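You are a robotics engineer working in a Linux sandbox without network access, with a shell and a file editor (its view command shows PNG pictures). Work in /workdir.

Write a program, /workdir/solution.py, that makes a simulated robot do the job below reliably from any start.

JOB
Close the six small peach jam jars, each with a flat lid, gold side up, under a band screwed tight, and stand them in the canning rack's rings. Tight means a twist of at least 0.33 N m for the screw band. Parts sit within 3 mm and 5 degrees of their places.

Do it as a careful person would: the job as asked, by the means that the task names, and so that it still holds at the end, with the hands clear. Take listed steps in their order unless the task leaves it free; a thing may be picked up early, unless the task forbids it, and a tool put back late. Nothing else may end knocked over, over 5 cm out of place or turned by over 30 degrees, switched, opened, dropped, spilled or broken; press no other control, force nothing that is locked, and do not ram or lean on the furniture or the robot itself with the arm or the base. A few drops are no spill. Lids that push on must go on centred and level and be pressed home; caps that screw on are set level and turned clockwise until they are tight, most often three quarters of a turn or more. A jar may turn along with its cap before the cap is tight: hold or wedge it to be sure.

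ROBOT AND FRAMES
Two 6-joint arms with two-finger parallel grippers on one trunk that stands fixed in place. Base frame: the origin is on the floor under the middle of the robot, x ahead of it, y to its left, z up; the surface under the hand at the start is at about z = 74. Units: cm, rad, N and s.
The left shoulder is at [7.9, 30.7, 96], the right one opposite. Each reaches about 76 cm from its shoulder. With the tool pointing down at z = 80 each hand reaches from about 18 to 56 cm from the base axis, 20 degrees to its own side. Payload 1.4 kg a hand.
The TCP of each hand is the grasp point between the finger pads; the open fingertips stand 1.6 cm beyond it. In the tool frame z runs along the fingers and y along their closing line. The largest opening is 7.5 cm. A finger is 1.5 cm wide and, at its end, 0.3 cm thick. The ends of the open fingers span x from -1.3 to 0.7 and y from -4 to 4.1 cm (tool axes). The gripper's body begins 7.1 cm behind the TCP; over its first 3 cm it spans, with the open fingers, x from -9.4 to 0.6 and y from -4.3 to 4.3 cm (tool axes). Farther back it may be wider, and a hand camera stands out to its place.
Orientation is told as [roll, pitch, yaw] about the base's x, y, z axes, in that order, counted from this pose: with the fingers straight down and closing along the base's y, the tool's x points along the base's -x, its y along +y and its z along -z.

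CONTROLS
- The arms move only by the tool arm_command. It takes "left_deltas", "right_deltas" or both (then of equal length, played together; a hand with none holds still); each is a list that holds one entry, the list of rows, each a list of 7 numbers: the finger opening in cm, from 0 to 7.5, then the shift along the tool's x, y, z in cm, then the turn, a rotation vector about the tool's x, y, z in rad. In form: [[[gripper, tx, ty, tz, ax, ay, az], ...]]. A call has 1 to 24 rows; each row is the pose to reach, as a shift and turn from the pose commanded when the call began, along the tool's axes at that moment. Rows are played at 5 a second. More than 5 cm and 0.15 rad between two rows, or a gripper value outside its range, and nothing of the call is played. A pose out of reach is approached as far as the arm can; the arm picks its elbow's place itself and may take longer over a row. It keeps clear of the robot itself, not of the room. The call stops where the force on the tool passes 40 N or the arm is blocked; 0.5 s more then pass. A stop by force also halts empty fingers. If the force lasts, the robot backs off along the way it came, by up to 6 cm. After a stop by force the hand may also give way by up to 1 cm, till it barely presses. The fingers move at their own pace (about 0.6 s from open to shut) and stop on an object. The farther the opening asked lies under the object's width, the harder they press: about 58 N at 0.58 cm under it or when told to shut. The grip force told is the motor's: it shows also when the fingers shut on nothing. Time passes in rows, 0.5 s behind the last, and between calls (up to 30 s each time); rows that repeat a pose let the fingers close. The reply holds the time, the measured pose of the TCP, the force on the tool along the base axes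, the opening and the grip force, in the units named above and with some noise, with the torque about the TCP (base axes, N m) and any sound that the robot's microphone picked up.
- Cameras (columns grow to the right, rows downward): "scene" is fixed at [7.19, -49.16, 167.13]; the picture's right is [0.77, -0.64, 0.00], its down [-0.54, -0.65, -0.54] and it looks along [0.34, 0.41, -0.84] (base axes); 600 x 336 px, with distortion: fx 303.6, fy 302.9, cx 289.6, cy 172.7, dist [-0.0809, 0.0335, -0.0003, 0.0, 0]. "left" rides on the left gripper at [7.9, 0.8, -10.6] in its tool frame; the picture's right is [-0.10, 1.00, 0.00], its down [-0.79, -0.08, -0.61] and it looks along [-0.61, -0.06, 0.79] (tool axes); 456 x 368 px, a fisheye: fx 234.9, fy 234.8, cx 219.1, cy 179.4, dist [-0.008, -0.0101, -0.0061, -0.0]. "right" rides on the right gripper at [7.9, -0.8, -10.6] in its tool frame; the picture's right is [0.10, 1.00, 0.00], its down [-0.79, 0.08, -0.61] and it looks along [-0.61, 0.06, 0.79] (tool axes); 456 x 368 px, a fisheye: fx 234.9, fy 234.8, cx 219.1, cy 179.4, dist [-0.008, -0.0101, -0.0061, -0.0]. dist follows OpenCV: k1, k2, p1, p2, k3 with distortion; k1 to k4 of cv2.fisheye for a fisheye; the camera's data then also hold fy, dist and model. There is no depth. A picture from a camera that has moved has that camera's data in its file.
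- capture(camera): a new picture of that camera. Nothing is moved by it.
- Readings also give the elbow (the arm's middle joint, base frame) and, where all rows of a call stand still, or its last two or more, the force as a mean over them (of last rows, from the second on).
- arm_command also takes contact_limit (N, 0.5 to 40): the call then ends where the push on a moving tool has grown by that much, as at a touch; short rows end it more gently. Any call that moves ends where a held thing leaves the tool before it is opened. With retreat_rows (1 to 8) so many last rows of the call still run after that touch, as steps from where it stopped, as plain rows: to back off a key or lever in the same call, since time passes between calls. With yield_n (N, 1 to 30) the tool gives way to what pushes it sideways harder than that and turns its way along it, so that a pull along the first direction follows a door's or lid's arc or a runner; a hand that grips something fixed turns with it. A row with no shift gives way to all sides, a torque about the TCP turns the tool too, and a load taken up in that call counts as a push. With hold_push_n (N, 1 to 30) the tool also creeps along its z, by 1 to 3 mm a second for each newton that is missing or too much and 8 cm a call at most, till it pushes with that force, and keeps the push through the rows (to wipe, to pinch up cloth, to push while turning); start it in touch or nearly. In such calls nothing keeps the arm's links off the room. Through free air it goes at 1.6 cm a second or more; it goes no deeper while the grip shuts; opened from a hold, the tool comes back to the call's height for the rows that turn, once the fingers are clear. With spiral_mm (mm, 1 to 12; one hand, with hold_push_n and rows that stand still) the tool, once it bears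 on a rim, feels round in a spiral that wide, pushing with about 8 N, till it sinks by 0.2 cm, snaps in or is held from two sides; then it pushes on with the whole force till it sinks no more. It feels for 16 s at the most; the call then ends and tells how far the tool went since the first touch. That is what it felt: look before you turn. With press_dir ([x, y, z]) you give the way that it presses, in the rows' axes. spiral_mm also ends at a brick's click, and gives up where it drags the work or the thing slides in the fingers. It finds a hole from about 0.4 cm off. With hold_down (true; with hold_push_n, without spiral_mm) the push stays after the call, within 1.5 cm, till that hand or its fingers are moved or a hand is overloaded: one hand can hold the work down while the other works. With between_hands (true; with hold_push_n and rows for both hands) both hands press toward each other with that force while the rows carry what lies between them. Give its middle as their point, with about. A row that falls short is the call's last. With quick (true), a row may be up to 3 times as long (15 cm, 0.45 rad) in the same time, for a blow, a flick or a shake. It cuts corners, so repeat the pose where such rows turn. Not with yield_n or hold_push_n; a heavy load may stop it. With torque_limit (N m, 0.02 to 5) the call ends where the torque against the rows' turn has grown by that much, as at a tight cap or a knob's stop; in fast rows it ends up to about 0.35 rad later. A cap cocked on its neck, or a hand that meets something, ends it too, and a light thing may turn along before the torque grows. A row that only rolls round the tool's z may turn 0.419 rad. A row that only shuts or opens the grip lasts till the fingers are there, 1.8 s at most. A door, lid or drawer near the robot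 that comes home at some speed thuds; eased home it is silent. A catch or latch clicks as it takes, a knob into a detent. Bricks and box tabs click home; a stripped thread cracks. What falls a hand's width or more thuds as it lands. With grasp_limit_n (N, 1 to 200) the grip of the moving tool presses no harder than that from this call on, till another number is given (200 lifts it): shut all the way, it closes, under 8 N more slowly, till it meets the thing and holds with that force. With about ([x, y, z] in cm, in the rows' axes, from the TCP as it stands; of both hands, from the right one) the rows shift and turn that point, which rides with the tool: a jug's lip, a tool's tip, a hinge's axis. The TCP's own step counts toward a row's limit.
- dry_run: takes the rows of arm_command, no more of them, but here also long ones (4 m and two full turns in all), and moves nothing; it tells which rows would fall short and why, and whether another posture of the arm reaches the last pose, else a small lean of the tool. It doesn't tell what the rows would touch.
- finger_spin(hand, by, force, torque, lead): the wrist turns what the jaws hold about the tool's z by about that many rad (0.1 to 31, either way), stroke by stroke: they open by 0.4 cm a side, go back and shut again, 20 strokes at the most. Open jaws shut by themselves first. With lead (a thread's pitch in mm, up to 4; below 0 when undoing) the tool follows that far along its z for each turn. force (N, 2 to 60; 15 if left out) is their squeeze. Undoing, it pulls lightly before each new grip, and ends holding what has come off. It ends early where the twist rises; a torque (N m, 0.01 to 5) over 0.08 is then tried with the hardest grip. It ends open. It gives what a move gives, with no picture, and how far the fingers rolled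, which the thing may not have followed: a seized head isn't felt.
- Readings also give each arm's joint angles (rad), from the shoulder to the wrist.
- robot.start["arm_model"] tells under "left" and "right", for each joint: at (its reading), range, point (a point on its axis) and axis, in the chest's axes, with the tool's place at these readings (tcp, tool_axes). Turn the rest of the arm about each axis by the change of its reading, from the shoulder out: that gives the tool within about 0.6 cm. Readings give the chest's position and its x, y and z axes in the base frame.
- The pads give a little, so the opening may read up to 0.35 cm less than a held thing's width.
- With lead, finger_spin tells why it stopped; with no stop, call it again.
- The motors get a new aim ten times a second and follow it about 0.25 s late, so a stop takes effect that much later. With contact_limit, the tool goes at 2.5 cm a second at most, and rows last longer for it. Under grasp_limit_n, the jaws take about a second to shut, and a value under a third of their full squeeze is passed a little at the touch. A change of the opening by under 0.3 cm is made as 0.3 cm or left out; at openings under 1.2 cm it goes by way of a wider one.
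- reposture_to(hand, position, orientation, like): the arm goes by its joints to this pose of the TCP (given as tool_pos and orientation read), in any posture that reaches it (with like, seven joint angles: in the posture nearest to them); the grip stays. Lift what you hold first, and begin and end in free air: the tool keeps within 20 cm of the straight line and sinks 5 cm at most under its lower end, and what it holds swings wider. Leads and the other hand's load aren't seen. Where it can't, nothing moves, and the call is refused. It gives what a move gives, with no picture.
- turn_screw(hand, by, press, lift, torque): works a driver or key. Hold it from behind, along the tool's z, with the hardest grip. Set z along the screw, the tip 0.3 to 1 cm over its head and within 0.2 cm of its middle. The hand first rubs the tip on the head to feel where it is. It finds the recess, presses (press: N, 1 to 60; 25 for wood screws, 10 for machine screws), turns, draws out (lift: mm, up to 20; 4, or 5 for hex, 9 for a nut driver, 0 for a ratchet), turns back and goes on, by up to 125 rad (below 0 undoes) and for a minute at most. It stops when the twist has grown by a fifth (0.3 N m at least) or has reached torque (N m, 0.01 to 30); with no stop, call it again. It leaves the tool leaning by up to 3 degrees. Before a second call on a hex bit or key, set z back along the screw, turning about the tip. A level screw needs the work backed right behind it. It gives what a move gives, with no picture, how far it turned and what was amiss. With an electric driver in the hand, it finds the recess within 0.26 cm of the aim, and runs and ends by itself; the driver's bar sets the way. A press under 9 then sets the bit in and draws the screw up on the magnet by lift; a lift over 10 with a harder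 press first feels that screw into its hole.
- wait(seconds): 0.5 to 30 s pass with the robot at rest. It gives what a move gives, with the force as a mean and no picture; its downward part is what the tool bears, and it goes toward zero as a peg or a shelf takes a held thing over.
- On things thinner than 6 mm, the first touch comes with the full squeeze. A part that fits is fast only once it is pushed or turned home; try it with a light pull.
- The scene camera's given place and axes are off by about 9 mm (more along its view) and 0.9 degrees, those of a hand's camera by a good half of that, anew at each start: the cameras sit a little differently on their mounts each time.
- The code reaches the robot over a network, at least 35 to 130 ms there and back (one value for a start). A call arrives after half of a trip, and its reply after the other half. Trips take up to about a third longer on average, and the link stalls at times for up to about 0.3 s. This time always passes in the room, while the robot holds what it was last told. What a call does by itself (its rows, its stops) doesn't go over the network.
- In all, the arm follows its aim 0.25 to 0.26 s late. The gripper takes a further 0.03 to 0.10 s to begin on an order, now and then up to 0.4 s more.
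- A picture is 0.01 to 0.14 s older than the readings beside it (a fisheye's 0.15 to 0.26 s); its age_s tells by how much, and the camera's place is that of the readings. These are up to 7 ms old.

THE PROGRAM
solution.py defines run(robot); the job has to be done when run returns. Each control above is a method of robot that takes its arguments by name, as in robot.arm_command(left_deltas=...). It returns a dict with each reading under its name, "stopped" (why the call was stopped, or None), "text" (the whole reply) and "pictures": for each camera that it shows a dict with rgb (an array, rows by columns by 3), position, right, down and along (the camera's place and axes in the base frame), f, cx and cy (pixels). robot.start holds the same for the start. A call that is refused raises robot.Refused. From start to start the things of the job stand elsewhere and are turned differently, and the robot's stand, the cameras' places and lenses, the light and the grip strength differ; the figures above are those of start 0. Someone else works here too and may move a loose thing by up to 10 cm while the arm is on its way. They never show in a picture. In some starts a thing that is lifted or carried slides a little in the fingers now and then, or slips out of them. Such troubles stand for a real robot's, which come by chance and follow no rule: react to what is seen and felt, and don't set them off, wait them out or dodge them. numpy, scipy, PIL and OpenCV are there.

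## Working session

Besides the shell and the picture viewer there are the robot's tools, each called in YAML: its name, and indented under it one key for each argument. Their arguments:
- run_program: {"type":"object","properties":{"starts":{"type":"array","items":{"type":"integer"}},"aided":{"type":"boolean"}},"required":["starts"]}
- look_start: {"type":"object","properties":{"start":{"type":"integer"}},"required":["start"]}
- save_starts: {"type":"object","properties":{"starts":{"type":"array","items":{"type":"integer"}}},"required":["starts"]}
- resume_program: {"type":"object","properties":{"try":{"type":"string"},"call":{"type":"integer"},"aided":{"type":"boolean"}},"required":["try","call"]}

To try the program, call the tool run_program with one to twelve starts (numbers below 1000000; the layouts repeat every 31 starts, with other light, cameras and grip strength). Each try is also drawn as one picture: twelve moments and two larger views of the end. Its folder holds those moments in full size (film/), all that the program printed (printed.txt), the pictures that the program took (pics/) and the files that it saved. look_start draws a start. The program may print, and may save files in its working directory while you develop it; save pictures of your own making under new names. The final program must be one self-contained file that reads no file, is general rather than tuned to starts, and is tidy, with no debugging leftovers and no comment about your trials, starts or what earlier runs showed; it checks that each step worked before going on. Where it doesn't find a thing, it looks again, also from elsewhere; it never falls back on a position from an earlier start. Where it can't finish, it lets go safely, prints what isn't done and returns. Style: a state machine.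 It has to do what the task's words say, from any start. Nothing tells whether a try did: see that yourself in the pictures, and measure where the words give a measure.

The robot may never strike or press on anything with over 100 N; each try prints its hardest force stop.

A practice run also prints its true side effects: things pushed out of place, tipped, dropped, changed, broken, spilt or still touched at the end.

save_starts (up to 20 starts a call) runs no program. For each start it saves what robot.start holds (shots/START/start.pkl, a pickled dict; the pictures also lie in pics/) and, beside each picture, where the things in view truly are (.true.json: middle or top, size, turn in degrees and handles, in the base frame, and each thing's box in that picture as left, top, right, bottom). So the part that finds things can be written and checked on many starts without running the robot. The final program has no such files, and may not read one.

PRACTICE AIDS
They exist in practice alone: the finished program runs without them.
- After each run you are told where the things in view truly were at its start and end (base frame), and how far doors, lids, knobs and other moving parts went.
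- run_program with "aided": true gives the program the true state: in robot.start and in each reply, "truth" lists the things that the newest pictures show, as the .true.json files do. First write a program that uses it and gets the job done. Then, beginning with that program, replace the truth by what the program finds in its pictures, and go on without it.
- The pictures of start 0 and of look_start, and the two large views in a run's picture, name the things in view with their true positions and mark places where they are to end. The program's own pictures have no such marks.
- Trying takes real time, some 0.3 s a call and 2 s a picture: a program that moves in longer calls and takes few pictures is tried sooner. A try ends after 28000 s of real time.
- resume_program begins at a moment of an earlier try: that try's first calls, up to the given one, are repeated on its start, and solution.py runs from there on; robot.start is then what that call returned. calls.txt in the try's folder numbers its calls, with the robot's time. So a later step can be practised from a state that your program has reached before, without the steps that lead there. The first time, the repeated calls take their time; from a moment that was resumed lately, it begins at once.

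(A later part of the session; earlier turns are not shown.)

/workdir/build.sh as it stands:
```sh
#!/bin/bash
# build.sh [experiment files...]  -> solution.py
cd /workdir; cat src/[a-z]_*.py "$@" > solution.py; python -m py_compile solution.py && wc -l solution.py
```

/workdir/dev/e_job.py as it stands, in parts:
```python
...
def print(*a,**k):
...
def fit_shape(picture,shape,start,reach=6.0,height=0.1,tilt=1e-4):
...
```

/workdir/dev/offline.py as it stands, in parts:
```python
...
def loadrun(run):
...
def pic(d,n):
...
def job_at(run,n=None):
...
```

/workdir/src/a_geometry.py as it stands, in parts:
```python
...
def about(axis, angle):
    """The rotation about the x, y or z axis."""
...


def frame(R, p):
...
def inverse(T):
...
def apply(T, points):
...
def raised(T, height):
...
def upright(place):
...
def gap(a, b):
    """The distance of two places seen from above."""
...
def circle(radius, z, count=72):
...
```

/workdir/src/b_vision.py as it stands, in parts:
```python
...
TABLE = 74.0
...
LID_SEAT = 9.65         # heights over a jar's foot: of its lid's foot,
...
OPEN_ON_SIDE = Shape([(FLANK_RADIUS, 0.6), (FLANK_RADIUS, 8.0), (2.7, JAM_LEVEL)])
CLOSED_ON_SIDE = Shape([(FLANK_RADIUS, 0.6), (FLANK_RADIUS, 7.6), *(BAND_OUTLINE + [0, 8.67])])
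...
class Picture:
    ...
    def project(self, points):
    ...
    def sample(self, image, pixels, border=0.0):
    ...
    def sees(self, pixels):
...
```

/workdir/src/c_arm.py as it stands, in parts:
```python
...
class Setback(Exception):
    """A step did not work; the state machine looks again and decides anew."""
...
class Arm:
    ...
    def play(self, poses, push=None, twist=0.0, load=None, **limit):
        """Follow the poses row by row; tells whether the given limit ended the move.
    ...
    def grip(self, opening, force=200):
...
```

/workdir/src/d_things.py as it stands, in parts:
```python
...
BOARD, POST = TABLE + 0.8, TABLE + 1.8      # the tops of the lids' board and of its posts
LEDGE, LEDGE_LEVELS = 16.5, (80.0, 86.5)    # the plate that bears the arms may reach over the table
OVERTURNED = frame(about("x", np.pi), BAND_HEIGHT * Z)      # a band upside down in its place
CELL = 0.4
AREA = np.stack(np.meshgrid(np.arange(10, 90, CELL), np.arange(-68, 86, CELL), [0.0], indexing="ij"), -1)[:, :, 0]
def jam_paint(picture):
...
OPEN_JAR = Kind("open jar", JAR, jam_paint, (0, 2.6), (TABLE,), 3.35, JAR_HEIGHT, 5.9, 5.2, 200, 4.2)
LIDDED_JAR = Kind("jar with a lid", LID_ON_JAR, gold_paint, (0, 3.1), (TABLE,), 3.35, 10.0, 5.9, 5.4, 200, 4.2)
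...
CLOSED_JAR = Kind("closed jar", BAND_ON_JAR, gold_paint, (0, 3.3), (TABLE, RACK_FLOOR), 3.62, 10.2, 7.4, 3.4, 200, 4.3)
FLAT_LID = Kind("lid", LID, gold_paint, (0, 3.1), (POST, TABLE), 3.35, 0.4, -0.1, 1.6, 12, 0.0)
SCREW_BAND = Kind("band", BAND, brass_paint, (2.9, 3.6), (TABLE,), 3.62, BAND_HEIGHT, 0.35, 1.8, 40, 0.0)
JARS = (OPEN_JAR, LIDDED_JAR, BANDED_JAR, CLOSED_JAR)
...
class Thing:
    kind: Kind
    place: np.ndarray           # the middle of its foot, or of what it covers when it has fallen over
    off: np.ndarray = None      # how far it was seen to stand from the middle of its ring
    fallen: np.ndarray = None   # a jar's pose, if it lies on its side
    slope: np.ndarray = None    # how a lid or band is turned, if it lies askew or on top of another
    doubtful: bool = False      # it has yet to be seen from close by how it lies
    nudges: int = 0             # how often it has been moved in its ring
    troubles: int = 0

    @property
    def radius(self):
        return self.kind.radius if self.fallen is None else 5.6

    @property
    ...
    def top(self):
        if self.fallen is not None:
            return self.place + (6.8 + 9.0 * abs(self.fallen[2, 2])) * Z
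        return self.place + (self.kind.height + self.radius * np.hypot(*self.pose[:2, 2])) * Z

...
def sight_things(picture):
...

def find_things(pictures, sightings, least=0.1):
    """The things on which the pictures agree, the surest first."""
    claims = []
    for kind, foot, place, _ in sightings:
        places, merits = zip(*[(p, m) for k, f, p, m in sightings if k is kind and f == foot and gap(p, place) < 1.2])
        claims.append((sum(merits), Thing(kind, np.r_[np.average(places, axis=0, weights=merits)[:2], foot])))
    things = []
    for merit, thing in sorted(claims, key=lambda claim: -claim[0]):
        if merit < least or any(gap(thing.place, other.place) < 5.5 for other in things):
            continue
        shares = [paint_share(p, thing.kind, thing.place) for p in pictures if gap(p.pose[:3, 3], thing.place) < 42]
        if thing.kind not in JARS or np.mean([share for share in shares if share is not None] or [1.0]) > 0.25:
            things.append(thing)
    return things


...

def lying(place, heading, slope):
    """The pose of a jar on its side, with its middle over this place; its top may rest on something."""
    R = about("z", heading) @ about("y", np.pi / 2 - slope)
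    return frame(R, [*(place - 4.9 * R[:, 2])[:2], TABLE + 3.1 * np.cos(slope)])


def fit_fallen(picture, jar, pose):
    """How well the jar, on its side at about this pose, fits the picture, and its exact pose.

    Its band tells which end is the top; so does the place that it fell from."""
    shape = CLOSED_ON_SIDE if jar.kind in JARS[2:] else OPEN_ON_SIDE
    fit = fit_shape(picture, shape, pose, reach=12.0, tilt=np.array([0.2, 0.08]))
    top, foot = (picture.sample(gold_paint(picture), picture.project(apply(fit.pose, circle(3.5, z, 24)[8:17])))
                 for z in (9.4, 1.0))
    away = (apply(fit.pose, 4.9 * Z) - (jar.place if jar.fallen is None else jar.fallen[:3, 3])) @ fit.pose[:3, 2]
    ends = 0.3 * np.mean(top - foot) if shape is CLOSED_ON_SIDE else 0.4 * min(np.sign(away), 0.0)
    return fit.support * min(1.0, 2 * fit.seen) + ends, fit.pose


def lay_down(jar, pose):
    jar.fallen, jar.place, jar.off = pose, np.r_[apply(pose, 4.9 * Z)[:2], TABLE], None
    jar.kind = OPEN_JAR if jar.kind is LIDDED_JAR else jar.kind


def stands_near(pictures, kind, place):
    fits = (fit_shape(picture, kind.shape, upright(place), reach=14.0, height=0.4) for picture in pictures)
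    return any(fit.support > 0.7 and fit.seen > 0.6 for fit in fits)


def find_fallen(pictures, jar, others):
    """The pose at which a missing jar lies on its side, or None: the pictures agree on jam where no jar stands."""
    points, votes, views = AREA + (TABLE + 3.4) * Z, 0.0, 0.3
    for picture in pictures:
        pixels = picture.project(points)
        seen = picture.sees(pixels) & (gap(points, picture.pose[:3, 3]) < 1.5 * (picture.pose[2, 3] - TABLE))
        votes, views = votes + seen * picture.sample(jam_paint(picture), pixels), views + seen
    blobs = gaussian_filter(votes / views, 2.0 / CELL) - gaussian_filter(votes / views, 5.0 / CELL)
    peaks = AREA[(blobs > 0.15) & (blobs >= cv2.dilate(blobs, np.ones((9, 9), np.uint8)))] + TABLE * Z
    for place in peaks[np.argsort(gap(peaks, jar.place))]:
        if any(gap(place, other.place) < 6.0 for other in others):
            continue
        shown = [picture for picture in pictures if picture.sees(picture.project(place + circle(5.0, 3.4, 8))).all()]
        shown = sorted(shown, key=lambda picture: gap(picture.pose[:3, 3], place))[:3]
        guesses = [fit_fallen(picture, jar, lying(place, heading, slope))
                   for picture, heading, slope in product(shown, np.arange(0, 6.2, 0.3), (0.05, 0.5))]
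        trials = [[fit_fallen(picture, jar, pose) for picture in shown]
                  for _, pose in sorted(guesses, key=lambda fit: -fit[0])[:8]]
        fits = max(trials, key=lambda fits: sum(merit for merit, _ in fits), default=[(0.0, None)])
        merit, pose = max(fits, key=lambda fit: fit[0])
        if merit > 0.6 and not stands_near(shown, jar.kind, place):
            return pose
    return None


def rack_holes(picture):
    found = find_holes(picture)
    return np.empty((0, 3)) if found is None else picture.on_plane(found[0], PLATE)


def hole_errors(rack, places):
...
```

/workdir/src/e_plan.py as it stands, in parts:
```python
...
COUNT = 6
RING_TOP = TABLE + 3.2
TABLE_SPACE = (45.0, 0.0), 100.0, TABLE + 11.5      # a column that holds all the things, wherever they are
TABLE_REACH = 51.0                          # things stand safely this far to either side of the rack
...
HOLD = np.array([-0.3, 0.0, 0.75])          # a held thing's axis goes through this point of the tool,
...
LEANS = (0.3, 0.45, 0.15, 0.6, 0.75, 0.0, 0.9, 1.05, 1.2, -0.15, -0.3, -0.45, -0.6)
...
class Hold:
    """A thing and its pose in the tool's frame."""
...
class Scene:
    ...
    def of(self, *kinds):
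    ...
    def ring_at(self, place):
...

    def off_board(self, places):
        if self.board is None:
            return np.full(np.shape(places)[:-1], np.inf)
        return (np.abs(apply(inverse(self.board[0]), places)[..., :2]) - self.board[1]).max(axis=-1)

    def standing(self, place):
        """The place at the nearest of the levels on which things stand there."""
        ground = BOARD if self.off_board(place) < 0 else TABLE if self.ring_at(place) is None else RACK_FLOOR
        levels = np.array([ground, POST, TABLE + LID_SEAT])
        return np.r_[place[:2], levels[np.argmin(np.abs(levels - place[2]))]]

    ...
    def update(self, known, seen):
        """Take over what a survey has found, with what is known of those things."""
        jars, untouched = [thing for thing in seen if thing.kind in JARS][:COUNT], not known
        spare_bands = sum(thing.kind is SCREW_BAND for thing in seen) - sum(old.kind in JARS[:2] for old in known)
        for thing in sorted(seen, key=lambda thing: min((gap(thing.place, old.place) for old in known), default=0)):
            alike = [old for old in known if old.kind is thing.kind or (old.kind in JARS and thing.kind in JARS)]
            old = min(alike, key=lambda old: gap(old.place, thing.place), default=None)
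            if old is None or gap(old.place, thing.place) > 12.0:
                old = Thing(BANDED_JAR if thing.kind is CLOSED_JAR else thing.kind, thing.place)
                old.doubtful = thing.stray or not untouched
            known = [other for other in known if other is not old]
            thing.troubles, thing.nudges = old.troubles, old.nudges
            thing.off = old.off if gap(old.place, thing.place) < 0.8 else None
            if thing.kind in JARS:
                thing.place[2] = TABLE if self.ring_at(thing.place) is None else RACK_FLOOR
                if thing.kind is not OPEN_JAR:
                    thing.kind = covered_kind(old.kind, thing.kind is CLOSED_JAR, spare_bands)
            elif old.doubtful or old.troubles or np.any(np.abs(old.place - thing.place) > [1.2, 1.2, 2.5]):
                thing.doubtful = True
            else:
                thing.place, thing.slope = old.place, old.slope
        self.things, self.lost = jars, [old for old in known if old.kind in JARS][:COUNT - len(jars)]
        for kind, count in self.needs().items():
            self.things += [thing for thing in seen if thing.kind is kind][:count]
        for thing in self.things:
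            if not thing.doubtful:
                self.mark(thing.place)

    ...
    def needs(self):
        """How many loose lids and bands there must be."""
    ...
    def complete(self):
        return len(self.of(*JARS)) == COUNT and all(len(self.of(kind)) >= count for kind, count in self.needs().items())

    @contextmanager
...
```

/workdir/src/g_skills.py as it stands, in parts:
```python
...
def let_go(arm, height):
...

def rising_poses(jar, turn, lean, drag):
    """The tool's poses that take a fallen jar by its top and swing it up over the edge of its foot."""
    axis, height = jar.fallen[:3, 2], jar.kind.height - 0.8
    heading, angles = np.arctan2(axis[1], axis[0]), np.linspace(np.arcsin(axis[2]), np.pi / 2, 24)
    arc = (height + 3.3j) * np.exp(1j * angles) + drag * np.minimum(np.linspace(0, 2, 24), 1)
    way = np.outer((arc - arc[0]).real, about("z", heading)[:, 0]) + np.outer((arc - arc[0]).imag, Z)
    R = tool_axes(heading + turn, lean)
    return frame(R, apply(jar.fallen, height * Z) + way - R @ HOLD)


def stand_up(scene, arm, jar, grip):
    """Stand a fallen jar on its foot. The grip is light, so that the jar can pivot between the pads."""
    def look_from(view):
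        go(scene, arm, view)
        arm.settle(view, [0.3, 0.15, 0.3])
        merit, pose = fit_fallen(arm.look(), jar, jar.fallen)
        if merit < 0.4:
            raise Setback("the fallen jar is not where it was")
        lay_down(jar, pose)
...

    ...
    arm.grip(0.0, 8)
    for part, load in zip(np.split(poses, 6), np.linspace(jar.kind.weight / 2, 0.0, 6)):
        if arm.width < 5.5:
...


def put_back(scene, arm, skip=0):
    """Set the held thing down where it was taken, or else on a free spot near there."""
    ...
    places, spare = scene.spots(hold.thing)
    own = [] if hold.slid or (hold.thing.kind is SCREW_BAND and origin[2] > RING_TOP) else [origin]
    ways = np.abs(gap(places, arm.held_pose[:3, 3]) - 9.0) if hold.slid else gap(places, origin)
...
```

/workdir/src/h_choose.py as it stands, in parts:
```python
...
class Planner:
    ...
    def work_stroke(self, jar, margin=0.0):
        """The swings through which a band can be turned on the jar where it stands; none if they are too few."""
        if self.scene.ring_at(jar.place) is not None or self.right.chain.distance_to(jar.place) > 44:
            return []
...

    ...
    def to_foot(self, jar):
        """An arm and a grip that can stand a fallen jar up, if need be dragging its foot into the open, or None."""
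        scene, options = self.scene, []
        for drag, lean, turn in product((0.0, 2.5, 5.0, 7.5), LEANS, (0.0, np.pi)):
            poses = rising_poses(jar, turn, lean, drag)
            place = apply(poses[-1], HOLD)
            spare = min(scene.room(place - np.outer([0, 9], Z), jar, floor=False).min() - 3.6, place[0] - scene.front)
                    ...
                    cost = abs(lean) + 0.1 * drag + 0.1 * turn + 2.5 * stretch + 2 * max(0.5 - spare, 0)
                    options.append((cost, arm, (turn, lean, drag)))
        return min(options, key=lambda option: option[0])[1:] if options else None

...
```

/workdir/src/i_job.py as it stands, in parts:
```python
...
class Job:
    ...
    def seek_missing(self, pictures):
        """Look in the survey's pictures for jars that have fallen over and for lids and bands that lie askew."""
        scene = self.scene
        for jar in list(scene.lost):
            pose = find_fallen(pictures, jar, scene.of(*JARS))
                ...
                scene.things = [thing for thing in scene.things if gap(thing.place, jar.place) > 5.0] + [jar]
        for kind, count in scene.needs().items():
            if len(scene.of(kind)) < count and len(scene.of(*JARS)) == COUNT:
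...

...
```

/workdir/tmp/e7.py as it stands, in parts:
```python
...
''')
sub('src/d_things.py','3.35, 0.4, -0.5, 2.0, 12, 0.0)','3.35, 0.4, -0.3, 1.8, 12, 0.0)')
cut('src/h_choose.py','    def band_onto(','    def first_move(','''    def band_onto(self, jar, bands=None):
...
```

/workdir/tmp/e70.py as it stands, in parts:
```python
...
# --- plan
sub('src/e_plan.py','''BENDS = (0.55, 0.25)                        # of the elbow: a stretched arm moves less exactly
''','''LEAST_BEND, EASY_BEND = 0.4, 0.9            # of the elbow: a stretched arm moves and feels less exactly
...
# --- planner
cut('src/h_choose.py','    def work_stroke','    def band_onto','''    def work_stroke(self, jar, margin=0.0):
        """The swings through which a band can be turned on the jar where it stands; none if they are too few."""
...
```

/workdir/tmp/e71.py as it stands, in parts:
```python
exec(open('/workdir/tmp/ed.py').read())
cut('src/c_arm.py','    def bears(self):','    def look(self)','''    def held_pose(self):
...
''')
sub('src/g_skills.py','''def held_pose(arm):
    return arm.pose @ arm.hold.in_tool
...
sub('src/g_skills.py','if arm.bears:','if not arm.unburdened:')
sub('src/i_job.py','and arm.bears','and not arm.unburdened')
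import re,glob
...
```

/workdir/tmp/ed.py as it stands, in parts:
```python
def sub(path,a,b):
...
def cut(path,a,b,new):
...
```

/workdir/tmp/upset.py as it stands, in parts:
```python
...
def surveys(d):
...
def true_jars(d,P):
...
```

```bash
cd /workdir && cat > tmp/p.py <<'EOF'
exec(open('tmp/ed.py').read())
p='src/d_things.py'
sub(p,'''LEDGE, LEDGE_LEVELS =''','''RING_TOP = TABLE + 3.2
LEDGE, LEDGE_LEVELS =''')
sub('src/e_plan.py','''RING_TOP = TABLE + 3.2
''','')
sub(p,"# a jar's pose, if it lies on its side","# a jar's pose, if it lies on its side or has come down on the rings")
sub(p,"# it has yet to be seen from close by how it lies","# it has yet to be made out how it stands or lies")
sub(p,'''            return self.place + (6.8 + 9.0 * abs(self.fallen[2, 2])) * Z
''','''            return np.r_[self.place[:2], self.fallen[2, 3] + 3.7 + 6.5 * abs(self.fallen[2, 2]) ** 0.6]
''')
sub(p,'''def find_things(pictures, sightings, least=0.1):''','''def nearest_views(pictures, place):
    """The three pictures that show the whole of a jar at this place from nearest."""
    points = place + np.vstack([circle(4.5, 3.4, 8), circle(3.0, 9.5, 8)])
    shown = [picture for picture in pictures if picture.sees(picture.project(points)).all()]
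    return sorted(shown, key=lambda picture: gap(picture.pose[:3, 3], place))[:3]


def stands(pictures, kind, place, reach=6.0):
    """Whether the nearest pictures agree on an upright jar at this level; true also if none shows the place."""
    fits = [fit_shape(picture, kind.shape, upright(place), reach, 0.4) for picture in nearest_views(pictures, place)]
    return np.mean([fit.support * (abs(fit.place[2] - place[2]) < 1.0) for fit in fits] or [1.0]) > 0.6


def find_things(pictures, sightings, least=0.1):''')
sub(p,'''> 0.25:
            things.append(thing)
''','''> 0.25:
            thing.doubtful = thing.kind in JARS and not stands(pictures, thing.kind, thing.place)
            things.append(thing)
''')
sub(p,'''def lying(place, heading, slope):
    """The pose of a jar on its side, with its middle over this place; its top may rest on something."""
    R = about("z", heading) @ about("y", np.pi / 2 - slope)
    return frame(R, [*(place - 4.9 * R[:, 2])[:2], TABLE + 3.1 * np.cos(slope)])
''','''def lying(place, heading, slope, level):
    """The pose of a jar with its middle over this place and its foot's edge at this level."""
    R = about("z", heading) @ about("y", np.pi / 2 - slope)
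    return frame(R, [*(place - 4.9 * R[:, 2])[:2], level + 3.1 * np.cos(slope)])
''')
cut(p,'def stands_near(','def find_fallen(','')
sub(p,'''def find_fallen(pictures, jar, others):
    """The pose at which a missing jar lies on its side, or None: the pictures agree on jam where no jar stands."""''','''def find_fallen(pictures, jar, others, rings):
    """The pose at which a missing jar lies, or None: where it was, or where jam shows and no jar stands."""''')
cut(p,'''    for place in peaks[np.argsort(gap(peaks, jar.place))]:''','''        trials = [[fit_fallen''','''    for place in [*peaks[np.argsort(gap(peaks, jar.place))], np.r_[jar.place[:2], TABLE]]:
        if any(gap(place, other.place) < 6.0 for other in others):
            continue
        shown, stances = nearest_views(pictures, place), [(0.05, TABLE), (0.5, TABLE)]
        if gap(rings, place).min() < 7.0:
            stances += [(0.05, RING_TOP), (np.pi / 2, RING_TOP)]
        guesses = [fit_fallen(picture, jar, lying(place, heading, *stance)) for picture, stance in product(shown, stances)
                   for heading in (np.arange(0, 6.2, 0.3) if stance[0] < 1.0 else [0.0])]
''')
sub(p,"not stands_near(shown, jar.kind, place)","not stands(shown, jar.kind, place, 14.0)")
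p='src/e_plan.py'
sub(p,'''                if thing.kind is not OPEN_JAR:
''','''                if thing.doubtful:
                    thing.kind = old.kind
                elif thing.kind is not OPEN_JAR:
''')
sub(p,'''        return len(self.of(*JARS)) == COUNT and all(len(self.of(kind)) >= count for kind, count in self.needs().items())
''','''        jars = [jar for jar in self.of(*JARS) if not jar.doubtful]
        return len(jars) == COUNT and all(len(self.of(kind)) >= count for kind, count in self.needs().items())
''')
p='src/i_job.py'
cut(p,'''        for jar in list(scene.lost):''','''        for kind, count in scene.needs().items():''','''        for jar in scene.lost + [jar for jar in scene.of(*JARS) if jar.doubtful]:
            jar.doubtful, others = False, [other for other in scene.of(*JARS) if other is not jar]
            pose = find_fallen(pictures, jar, others, scene.rings)
            if pose is not None:
                lay_down(jar, pose)
                scene.lost = [other for other in scene.lost if other is not jar]
                scene.things = [thing for thing in scene.things if gap(thing.place, jar.place) > 5.0] + [jar]
''')
EOF
python tmp/p.py; ./build.sh; sed -n 1,12p dev/offline.py | cut -c1-200; cat > tmp/up2.py <<'EOF'
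src=open('tmp/upset.py').read().split("if __name__")[0]; exec(src)
import time as T_
for run in sys.argv[1:]:
    run,_,which=run.partition(':'); d=loadrun(run); n,ns=surveys(d)[int(which or -1)]; J=job_at(run,n); sc=J.scene; known=sc.things+sc.lost
    P=[pic(d,k) for k in ns]; cuts=[i+1 for i in range(len(P)-1) if P[i].name=='right' and P[i+1].name=='left']+[len(P)]; S=[]; a=0; t0=T_.time()
    for sweep,b in enumerate(cuts):
        S+=[s for p in P[a:b] for s in sight_things(p)]; a=b
        sc.update(known,find_things(P[:b],S)); dd=sum(j.doubtful for j in sc.of(*JARS)),len(sc.lost)
        if sweep or len(cuts)==1: J.seek_missing(P[:b])
        if sc.complete: break
    T=[x for x in true_jars(d,P) if x[1]>10 or x[0][2]>80.5]; F=[j for j in sc.of(*JARS) if j.fallen is not None]
    print(run[-7:],'sweep',sweep,dd,sc.complete,'true',[(c.round(1),t) for c,t in T][:1],'found',[(j.kind.name,apply(j.fallen,4.9*Z).round(1),int(np.degrees(np.arccos(j.fallen[2,2]))),j.fallen[:2,2].round(1)) for j in F],'%.0fs'%(T_.time()-t0))
EOF
(python tmp/up2.py 058_start{0,2,5,9,1,4} 056_start63:1 > tmp/u1.txt 2>&1 &  python tmp/up2.py 058_start{8,10,15,16,17,19} > tmp/u2.txt 2>&1; wait); cat tmp/u1.txt tmp/u2.txt | sed -E 's/array//g; s/  +/ /g' | cut -c1-200
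```

```text
2499 solution.py
import pickle,sys,glob,json,time
for f in sorted(glob.glob('/workdir/src/[a-y]_*.py')): exec(compile(open(f).read(),f,'exec'))
sys.path.insert(0,'/workdir/tmp'); from mont import mont
np.set_printoptions(linewidth=200,suppress=True,precision=2)
class FakeRobot:
    Refused=KeyError
    def __init__(s,start): s.start=start
    def capture(s,camera): return {'pictures':{camera:s.next}}
def old_log(s,n=99):
    log=pickle.load(open(f'/workdir/runs/004_start{s}/log.pkl','rb')); link=Link(FakeRobot(log[0][1])); arms={h:Arm(link,h) for h in ("left","right")}; out={}; racks={}
    for h,a in arms.items():
        E=[e for e in log if e[0]=='pic' and e[1]==h and e[2]=='rack']
_start0 sweep 2 (0, 1) False true [(([55.8, 7.9, 82.1]), 0)] found [] 33s
_start2 sweep 2 (0, 1) False true [(([37.7, 13.2, 82.1]), 0)] found [] 33s
_start5 sweep 1 (0, 1) True true [(([66.3, 1.6, 77.3]), 88)] found [('open jar', ([66.6, 1.3, 77.2]), 88, ([ 0.7, -0.7]))] 10s
_start9 sweep 0 (1, 0) True true [(([49.7, 13.6, 80. ]), 56)] found [('open jar', ([50.2, 13.8, 79.7]), 53, ([ 0.5, -0.6]))] 8s
_start1 sweep 0 (1, 0) True true [(([47.2, 13.8, 82.1]), 0)] found [('closed jar', ([46.9, 13.9, 82.1]), 3, ([ 0. , -0.1]))] 6s
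_start4 sweep 1 (1, 0) True true [(([55. , -0.3, 80.5]), 87)] found [('closed jar', ([55.1, -0.4, 80.4]), 88, ([ 1. , -0.1]))] 8s
start63 sweep 0 (1, 0) True true [(([53.9, 9.3, 80. ]), 63)] found [('closed jar', ([55.3, 9.8, 77.8]), 82, ([-0.8, -0.6]))] 5s
_start8 sweep 1 (0, 1) True true [(([55.3, 6.3, 79.7]), 55)] found [('closed jar', ([55.3, 6.2, 79.5]), 56, ([ 0.5, -0.6]))] 13s
start10 sweep 1 (1, 0) True true [(([47.2, 3.8, 80.4]), 88)] found [('closed jar', ([47.3, 3.9, 80.5]), 87, ([-1. , 0.2]))] 23s
start15 sweep 1 (1, 0) True true [(([56.5, 1.4, 77.4]), 87)] found [('closed jar', ([56.7, 1.1, 77.1]), 89, ([1. , 0.1]))] 11s
start16 sweep 1 (0, 1) True true [(([50.2, 4.4, 79.6]), 54)] found [('closed jar', ([50.2, 4.2, 79.6]), 54, ([ 0.7, -0.4]))] 12s
start17 sweep 1 (0, 1) True true [(([50.4, 2.5, 80.4]), 87)] found [('closed jar', ([50.6, 2.2, 80.8]), 83, ([-0.3, 1. ]))] 12s
start19 sweep 1 (0, 1) True true [(([42. , 5.1, 82.1]), 0)] found [('closed jar', ([42. , 5.4, 82. ]), 2, ([ 0., -0.]))] 14s
```

```bash
cd /workdir && cat > tmp/up3.py <<'EOF'
src=open('tmp/upset.py').read().split("if __name__")[0]; exec(src)
for run in sys.argv[1:]:
    run,_,which=run.partition(':'); d=loadrun(run); n,ns=surveys(d)[int(which or -1)]; J=job_at(run,n)
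    P=[pic(d,k) for k in ns[:36]]; c,tilt=[x for x in true_jars(d,P) if x[1]>10 or x[0][2]>80.5][0]
    closed=any(j.kind is CLOSED_JAR and gap(j.place,c)<20 for j in J.scene.things); shape=CLOSED_ON_SIDE if closed else OPEN_ON_SIDE
    V=nearest_views(P,np.r_[c[:2],TABLE]); C=[pic(d,p[0]) for p in d['pics'] if p[2]=='script']
    def pose(h): R=about('z',h)@about('y',np.radians(tilt)); return frame(R,c-4.9*R[:,2])
    h=max(np.arange(0,6.28,0.15) if tilt>10 else [0],key=lambda h:sum(fit_shape(p,shape,pose(h),8.0,0.05,np.array([.1,.02])).support for p in V+C))
    out=[]
    for p in V+C:
        f=fit_shape(p,shape,raised(pose(h),-0.8),12.0,0.6,np.array([.2,.08])); e=apply(f.pose,9*Z)-apply(pose(h),9*Z)
        out.append('%.2f z%.1f xy%.1f'%(f.support,e[2],np.hypot(*e[:2])))
    print(run[-7:],'C' if closed else 'O',tilt,' | '.join(out))
EOF
(python tmp/up3.py 058_start{0,2,5,9,1,4} 056_start63:1 > tmp/u1.txt 2>&1 &  python tmp/up3.py 058_start{8,10,15,16,17,19} > tmp/u2.txt 2>&1; wait); cat tmp/u1.txt tmp/u2.txt; sed -n '/^def best_shift/,/^class Fit/p' src/b_vision.py
```

```text
_start0 O 0 0.53 z0.7 xy0.7 | 0.50 z0.2 xy0.4 | 0.44 z-1.0 xy1.1 | 0.42 z-0.7 xy1.1 | 0.48 z0.1 xy0.4 | 0.14 z-0.3 xy0.9
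_start2 O 0 0.45 z-0.2 xy0.6 | 0.49 z-0.7 xy1.5 | 0.49 z0.6 xy0.9 | 0.55 z-0.8 xy0.7 | 0.57 z-0.4 xy0.6 | 0.56 z-0.7 xy0.5
_start5 O 88 0.85 z-0.7 xy0.6 | 0.61 z-0.2 xy0.3 | 0.67 z-0.3 xy0.4 | 0.73 z-0.3 xy0.1 | 0.73 z-0.7 xy0.2 | 0.78 z0.3 xy0.2
_start9 O 56 0.62 z-0.4 xy0.1 | 0.60 z-0.6 xy0.2 | 0.73 z-0.1 xy0.3 | 0.65 z-0.1 xy0.2 | 0.53 z-1.2 xy0.4 | 0.63 z-0.3 xy0.3
_start1 C 0 0.57 z0.1 xy0.3 | 0.63 z-0.9 xy0.9 | 0.69 z-0.8 xy1.6 | 0.53 z0.3 xy0.4 | 0.84 z-0.1 xy0.1 | 0.90 z-0.2 xy0.3
_start4 C 87 0.60 z0.1 xy0.3 | 0.65 z-0.1 xy0.5 | 0.65 z-0.1 xy0.7 | 0.75 z0.0 xy0.2 | 0.63 z0.1 xy0.2 | 0.70 z0.1 xy0.3
start63 C 63 0.54 z0.1 xy0.2 | 0.58 z-0.3 xy0.4 | 0.59 z-0.3 xy0.4
_start8 C 55 0.71 z-0.3 xy0.2 | 0.78 z-0.1 xy0.3 | 0.77 z-0.4 xy0.6 | 0.65 z-0.1 xy0.1 | 0.53 z-0.4 xy0.2 | 0.60 z0.2 xy0.4
start10 C 88 0.61 z-0.4 xy0.6 | 0.69 z-0.4 xy0.9 | 0.74 z-0.6 xy0.5 | 0.70 z-0.2 xy0.9 | 0.59 z0.4 xy0.3 | 0.70 z-0.2 xy0.5
start15 C 87 0.57 z-0.9 xy0.3 | 0.61 z-0.3 xy0.5 | 0.65 z-0.4 xy0.7 | 0.71 z0.0 xy0.7 | 0.54 z0.4 xy0.3 | 0.52 z0.1 xy1.5
start16 C 54 0.63 z-0.1 xy0.2 | 0.70 z-0.0 xy0.2 | 0.74 z-0.2 xy0.3 | 0.59 z-0.0 xy0.3 | 0.59 z0.1 xy0.7 | 0.61 z0.3 xy0.2
start17 C 87 0.54 z0.6 xy0.4 | 0.66 z-0.5 xy0.4 | 0.53 z-0.5 xy0.5 | 0.47 z-0.6 xy0.5 | 0.58 z-1.5 xy0.6 | 0.70 z0.4 xy0.1
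start19 C 0 0.83 z-0.4 xy0.4 | 0.40 z-1.2 xy0.6 | 0.44 z-0.4 xy0.4 | 0.52 z0.0 xy0.1 | 0.72 z-0.1 xy0.2 | 0.87 z-0.3 xy0.3
def best_shift(marks, J, reach, height):
    """The shift that lays the most of the contour on edges; J tells how it moves each point along its normal."""
    sizes, axes = np.linalg.eigh(2 * J[:, :2].T @ J[:, :2] / len(J))
    grid = np.mgrid[-reach:reach + 0.1:0.5, -reach:reach + 0.1:0.5].reshape(2, -1).T
    flat = np.c_[grid / np.sqrt(sizes) @ axes.T, np.zeros(len(grid))]
    nearer = np.r_[-np.linalg.lstsq(J[:, :2], J[:, 2], rcond=None)[0], 1.0]
    marks = cv2.GaussianBlur(np.pad(marks, ((0, 0), (4, 4))), (9, 1), 1.3)
    options = []
    for rise in np.linspace(-2, 2, 9) if height > 0.1 else [0.0]:
        shifts = flat + rise * height * nearer
        index = np.clip(np.round(2 * (shifts @ J.T + reach)).astype(int) + 4, 0, marks.shape[1] - 1)
        nearness = 1 - 0.1 * np.sum(grid ** 2, axis=1) / reach ** 2 - 0.02 * rise ** 2
        scores = marks[np.arange(len(J)), index].sum(axis=1) * nearness
        options.append((scores.max(), *shifts[np.argmax(scores)]))
    return max(options)[1:]


class Fit:
```

```bash
cd /workdir && cat > tmp/p.py <<'EOF'
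exec(open('tmp/ed.py').read())
p='src/d_things.py'
sub(p,"# a jar's pose, if it lies on its side or has come down on the rings","# a jar's pose, if it lies on its side")
cut(p,'def stands(pictures','def find_things(','''def standing_place(pictures, kind, place, reach=6.0):
    """Where the nearest pictures agree on an upright jar at about this place and level, or None."""
    fits = [fit_shape(picture, kind.shape, upright(place), reach, 0.4) for picture in nearest_views(pictures, place)]
    if np.mean([fit.support * (abs(fit.place[2] - place[2]) < 1.0) for fit in fits] or [0.0]) < 0.6:
        return None
    return np.r_[np.median([fit.place[:2] for fit in fits], axis=0), place[2]]


''')
sub(p,"not stands(pictures, thing.kind, thing.place)","standing_place(pictures, thing.kind, thing.place) is None")
sub(p,'''    fit = fit_shape(picture, shape, pose, reach=12.0, tilt=np.array([0.2, 0.08]))
''','''    fit = fit_shape(picture, shape, pose, 12.0, 0.1 if pose[2, 3] < RING_TOP + 0.3 else 0.3, np.array([0.2, 0.08]))
''')
cut(p,'def lay_down(','def rack_holes(','''def lay_down(jar, pose):
    """Take over the pose in which a jar has come down."""
    if pose[2, 2] > 0.99:
        jar.fallen, jar.place, jar.off = None, pose[:3, 3], None
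    else:
        jar.fallen, jar.place, jar.off = pose, np.r_[apply(pose, 4.9 * Z)[:2], TABLE], None
        jar.kind = OPEN_JAR if jar.kind is LIDDED_JAR else jar.kind


def jam_places(pictures):
    """The places at which the pictures agree on jam near the table."""
    points, votes, views = AREA + (TABLE + 3.4) * Z, 0.0, 0.3
    for picture in pictures:
        pixels = picture.project(points)
        seen = picture.sees(pixels) & (gap(points, picture.pose[:3, 3]) < 1.5 * (picture.pose[2, 3] - TABLE))
        votes, views = votes + seen * picture.sample(jam_paint(picture), pixels), views + seen
    blobs = gaussian_filter(votes / views, 2.0 / CELL) - gaussian_filter(votes / views, 5.0 / CELL)
    return AREA[(blobs > 0.15) & (blobs >= cv2.dilate(blobs, np.ones((9, 9), np.uint8)))] + TABLE * Z


def find_fallen(pictures, jar, others, rings):
    """The pose of a missing jar that lies on its side or stands on top of the rings, or None."""
    for place in [*sorted(jam_places(pictures), key=lambda place: gap(place, jar.place)), jar.place]:
        if any(gap(place, other.place) < 6.0 for other in others):
            continue
        shown, stances = nearest_views(pictures, place), [(0.5, TABLE)]
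        if gap(rings, place).min() > 5.5:
            stances += [(0.05, TABLE)]
        if gap(rings, place).min() < 7.5:
            stances += [(0.4, TABLE + 1.3), (0.05, RING_TOP), (-0.3, RING_TOP)]
            perch = standing_place(shown, jar.kind, np.r_[place[:2], RING_TOP], 18.0)
            if perch is not None:
                return upright(perch)
        guesses = [fit_fallen(picture, jar, lying(place, heading, *stance))
                   for picture, heading, stance in product(shown, np.arange(0, 6.2, 0.3), stances)]
        trials = [[fit_fallen(picture, jar, pose) for picture in shown]
                  for _, pose in sorted(guesses, key=lambda fit: -fit[0])[:4 * len(stances)]]
        fits = max(trials, key=lambda fits: sum(merit for merit, _ in fits), default=[(0.0, None)])
        merit, pose = max(fits, key=lambda fit: fit[0])
        if merit > 0.6 and standing_place(shown, jar.kind, place, 14.0) is None:
            return pose
    return None


''')
p='src/e_plan.py'
sub(p,'''        levels = np.array([ground, POST, TABLE + LID_SEAT])
''','''        levels = np.array([ground, RING_TOP if self.over_rack(place) else POST, TABLE + LID_SEAT])
''')
sub(p,'''    def off_board(self, places):''','''    def over_rack(self, place):
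        return gap(self.rings, place).min() < 7.0

    def off_board(self, places):''')
p='src/h_choose.py'
sub(p,"if self.scene.ring_at(jar.place) is not None or self.right","if self.scene.over_rack(jar.place) or self.right")
sub(p,'''        """An arm and a grip that can stand a fallen jar up, if need be dragging its foot into the open, or None."""
        scene, options = self.scene, []
        for drag, lean, turn in product((0.0, 2.5, 5.0, 7.5), LEANS, (0.0, np.pi)):
            poses = rising_poses(jar, turn, lean, drag)
''','''        """An arm and a grip that can stand a fallen jar up, or None.

        If need be, its foot is dragged into the open or hoisted out of the rack."""
        scene, options, foot = self.scene, [], jar.fallen[:3, 3]
        hoist = max(RING_TOP + 4.5 - foot[2], 1.0) if scene.over_rack(foot) else 0.0
        for drag, lean, turn in product((2.5,) if hoist else (0.0, 2.5, 5.0, 7.5), LEANS, (0.0, np.pi)):
            poses = rising_poses(jar, turn, lean, drag, hoist)
''')
sub(p,"(turn, lean, drag)))","(turn, lean, drag, hoist)))")
p='src/g_skills.py'
sub(p,"def rising_poses(jar, turn, lean, drag):","def rising_poses(jar, turn, lean, drag, hoist):")
sub(p,'''+ drag * np.minimum(np.linspace(0, 2, 24), 1)
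''','''+ (drag + 1j * hoist) * np.minimum(np.linspace(0, 2, 24), 1)
''')
cut(p,'''    for part, load in zip(np.split(poses, 6)''','def put_back(','''    _, lean, _, hoist = grip
    for part, load in zip(np.split(poses, 6), jar.kind.weight * np.linspace(0.5, 1.0 if hoist else 0.0, 6)):
        arm.play([*part, part[-1]], load=load)
        if arm.width < 5.5:
            raise Setback(f"the {arm.name} hand does not hold the fallen jar")
    foot = apply(arm.pose, HOLD) - (jar.kind.height - 0.8) * Z
    jar.fallen, jar.place = None, np.r_[foot[:2], RING_TOP if hoist else TABLE]
    if not hoist:
        return let_go(arm, 4.0)
    arm.grip(0.0)
    arm.hold = Hold(jar, lean)
    arm.hold.in_tool[:3, 3], arm.hold.origin = apply(inverse(arm.pose), foot), (jar.place, 0.0)
    put_back(scene, arm)


''')
sub(p,"(hold.thing.kind is SCREW_BAND and origin[2] > RING_TOP)","(hold.thing.kind is not FLAT_LID and origin[2] > RING_TOP - 1.0)")
EOF
python tmp/p.py; ./build.sh; python tmp/dups.py; sed -i 's/if j.fallen is not None\]/if j.fallen is not None or j.place[2]>76]/; s/apply(j.fallen,4.9\*Z).round(1),int(np.degrees(np.arccos(j.fallen\[2,2\]))),j.fallen\[:2,2\].round(1))/apply(j.fallen,4.9*Z).round(1),int(np.degrees(np.arccos(j.fallen[2,2])))) if j.fallen is not None else j.place.round(1)/' tmp/up2.py
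(python tmp/up2.py 058_start{0,2,5,9,1,4} 056_start63:1 056_start63:2 > tmp/u1.txt 2>&1 &  python tmp/up2.py 058_start{8,10,15,16,17,19} 056_start63:3 > tmp/u2.txt 2>&1; wait); cat tmp/u1.txt tmp/u2.txt | sed -E 's/array//g; s/  +/ /g' | cut -c1-200
```

```text
2527 solution.py
defined twice: []
unused: [] []
unused imports: []
long lines: []
_start0 sweep 1 (0, 1) True true [(([55.8, 7.9, 82.1]), 0)] found [([55.7, 7.7, 77.2])] 30s
_start2 sweep 1 (0, 1) True true [(([37.7, 13.2, 82.1]), 0)] found [([37.7, 13.1, 77.2])] 9s
_start5 sweep 1 (0, 1) True true [(([66.3, 1.6, 77.3]), 88)] found [('open jar', ([66.6, 1.3, 77.2]), 88)] 14s
_start9 sweep 0 (1, 0) True true [(([49.7, 13.6, 80. ]), 56)] found [('open jar', ([50.2, 13.8, 79.7]), 53)] 23s
_start1 sweep 0 (1, 0) True true [(([47.2, 13.8, 82.1]), 0)] found [([47.2, 13.8, 77.2])] 5s
_start4 sweep 1 (1, 0) True true [(([55. , -0.3, 80.5]), 87)] found [('closed jar', ([55.1, -0.4, 80.3]), 88)] 29s
start63 sweep 0 (1, 0) True true [(([53.9, 9.3, 80. ]), 63)] found [('closed jar', ([53.9, 9.3, 80.1]), 64)] 24s
start63 sweep 0 (1, 0) True true [(([53.9, 9.3, 80. ]), 63)] found [('closed jar', ([54.2, 9.6, 80. ]), 67)] 24s
_start8 sweep 1 (0, 1) True true [(([55.3, 6.3, 79.7]), 55)] found [('closed jar', ([55.3, 6.2, 79.5]), 56)] 27s
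start10 sweep 1 (1, 0) True true [(([47.2, 3.8, 80.4]), 88)] found [('closed jar', ([47.5, 2.9, 79.3]), 101)] 25s
start15 sweep 1 (1, 0) True true [(([56.5, 1.4, 77.4]), 87)] found [('closed jar', ([56.7, 1.1, 77.1]), 89)] 16s
start16 sweep 1 (0, 1) True true [(([50.2, 4.4, 79.6]), 54)] found [('closed jar', ([50.2, 4.2, 79.6]), 54)] 26s
start17 sweep 1 (0, 1) True true [(([50.4, 2.5, 80.4]), 87)] found [('closed jar', ([50.1, 2.1, 81.1]), 83)] 31s
start19 sweep 1 (0, 1) True true [(([42. , 5.1, 82.1]), 0)] found [([42. , 5.2, 77.2])] 14s
start63 sweep 1 (1, 0) True true [(([53.9, 9.3, 80. ]), 63)] found [('closed jar', ([53.8, 9. , 80.2]), 66)] 25s
```

```bash
cd /workdir && wc -l src/*.py && cat dev/cfg.json && tar czf bak/$(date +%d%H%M).tgz src dev tmp/*.py && ls bak | tail -3
```

```text
   211 src/a_geometry.py
   276 src/b_vision.py
   295 src/c_arm.py
   306 src/d_things.py
   450 src/e_plan.py
   125 src/f_survey.py
   425 src/g_skills.py
   160 src/h_choose.py
   279 src/i_job.py
  2527 total
{"cache":true,"extra":false,"max_calls":900,"max_setbacks":6,"script":"s_rackdrop.py","v":{"collect":true,"open":[0,2,5,9]}}
292255.tgz
300114.tgz
solution_049.py
```

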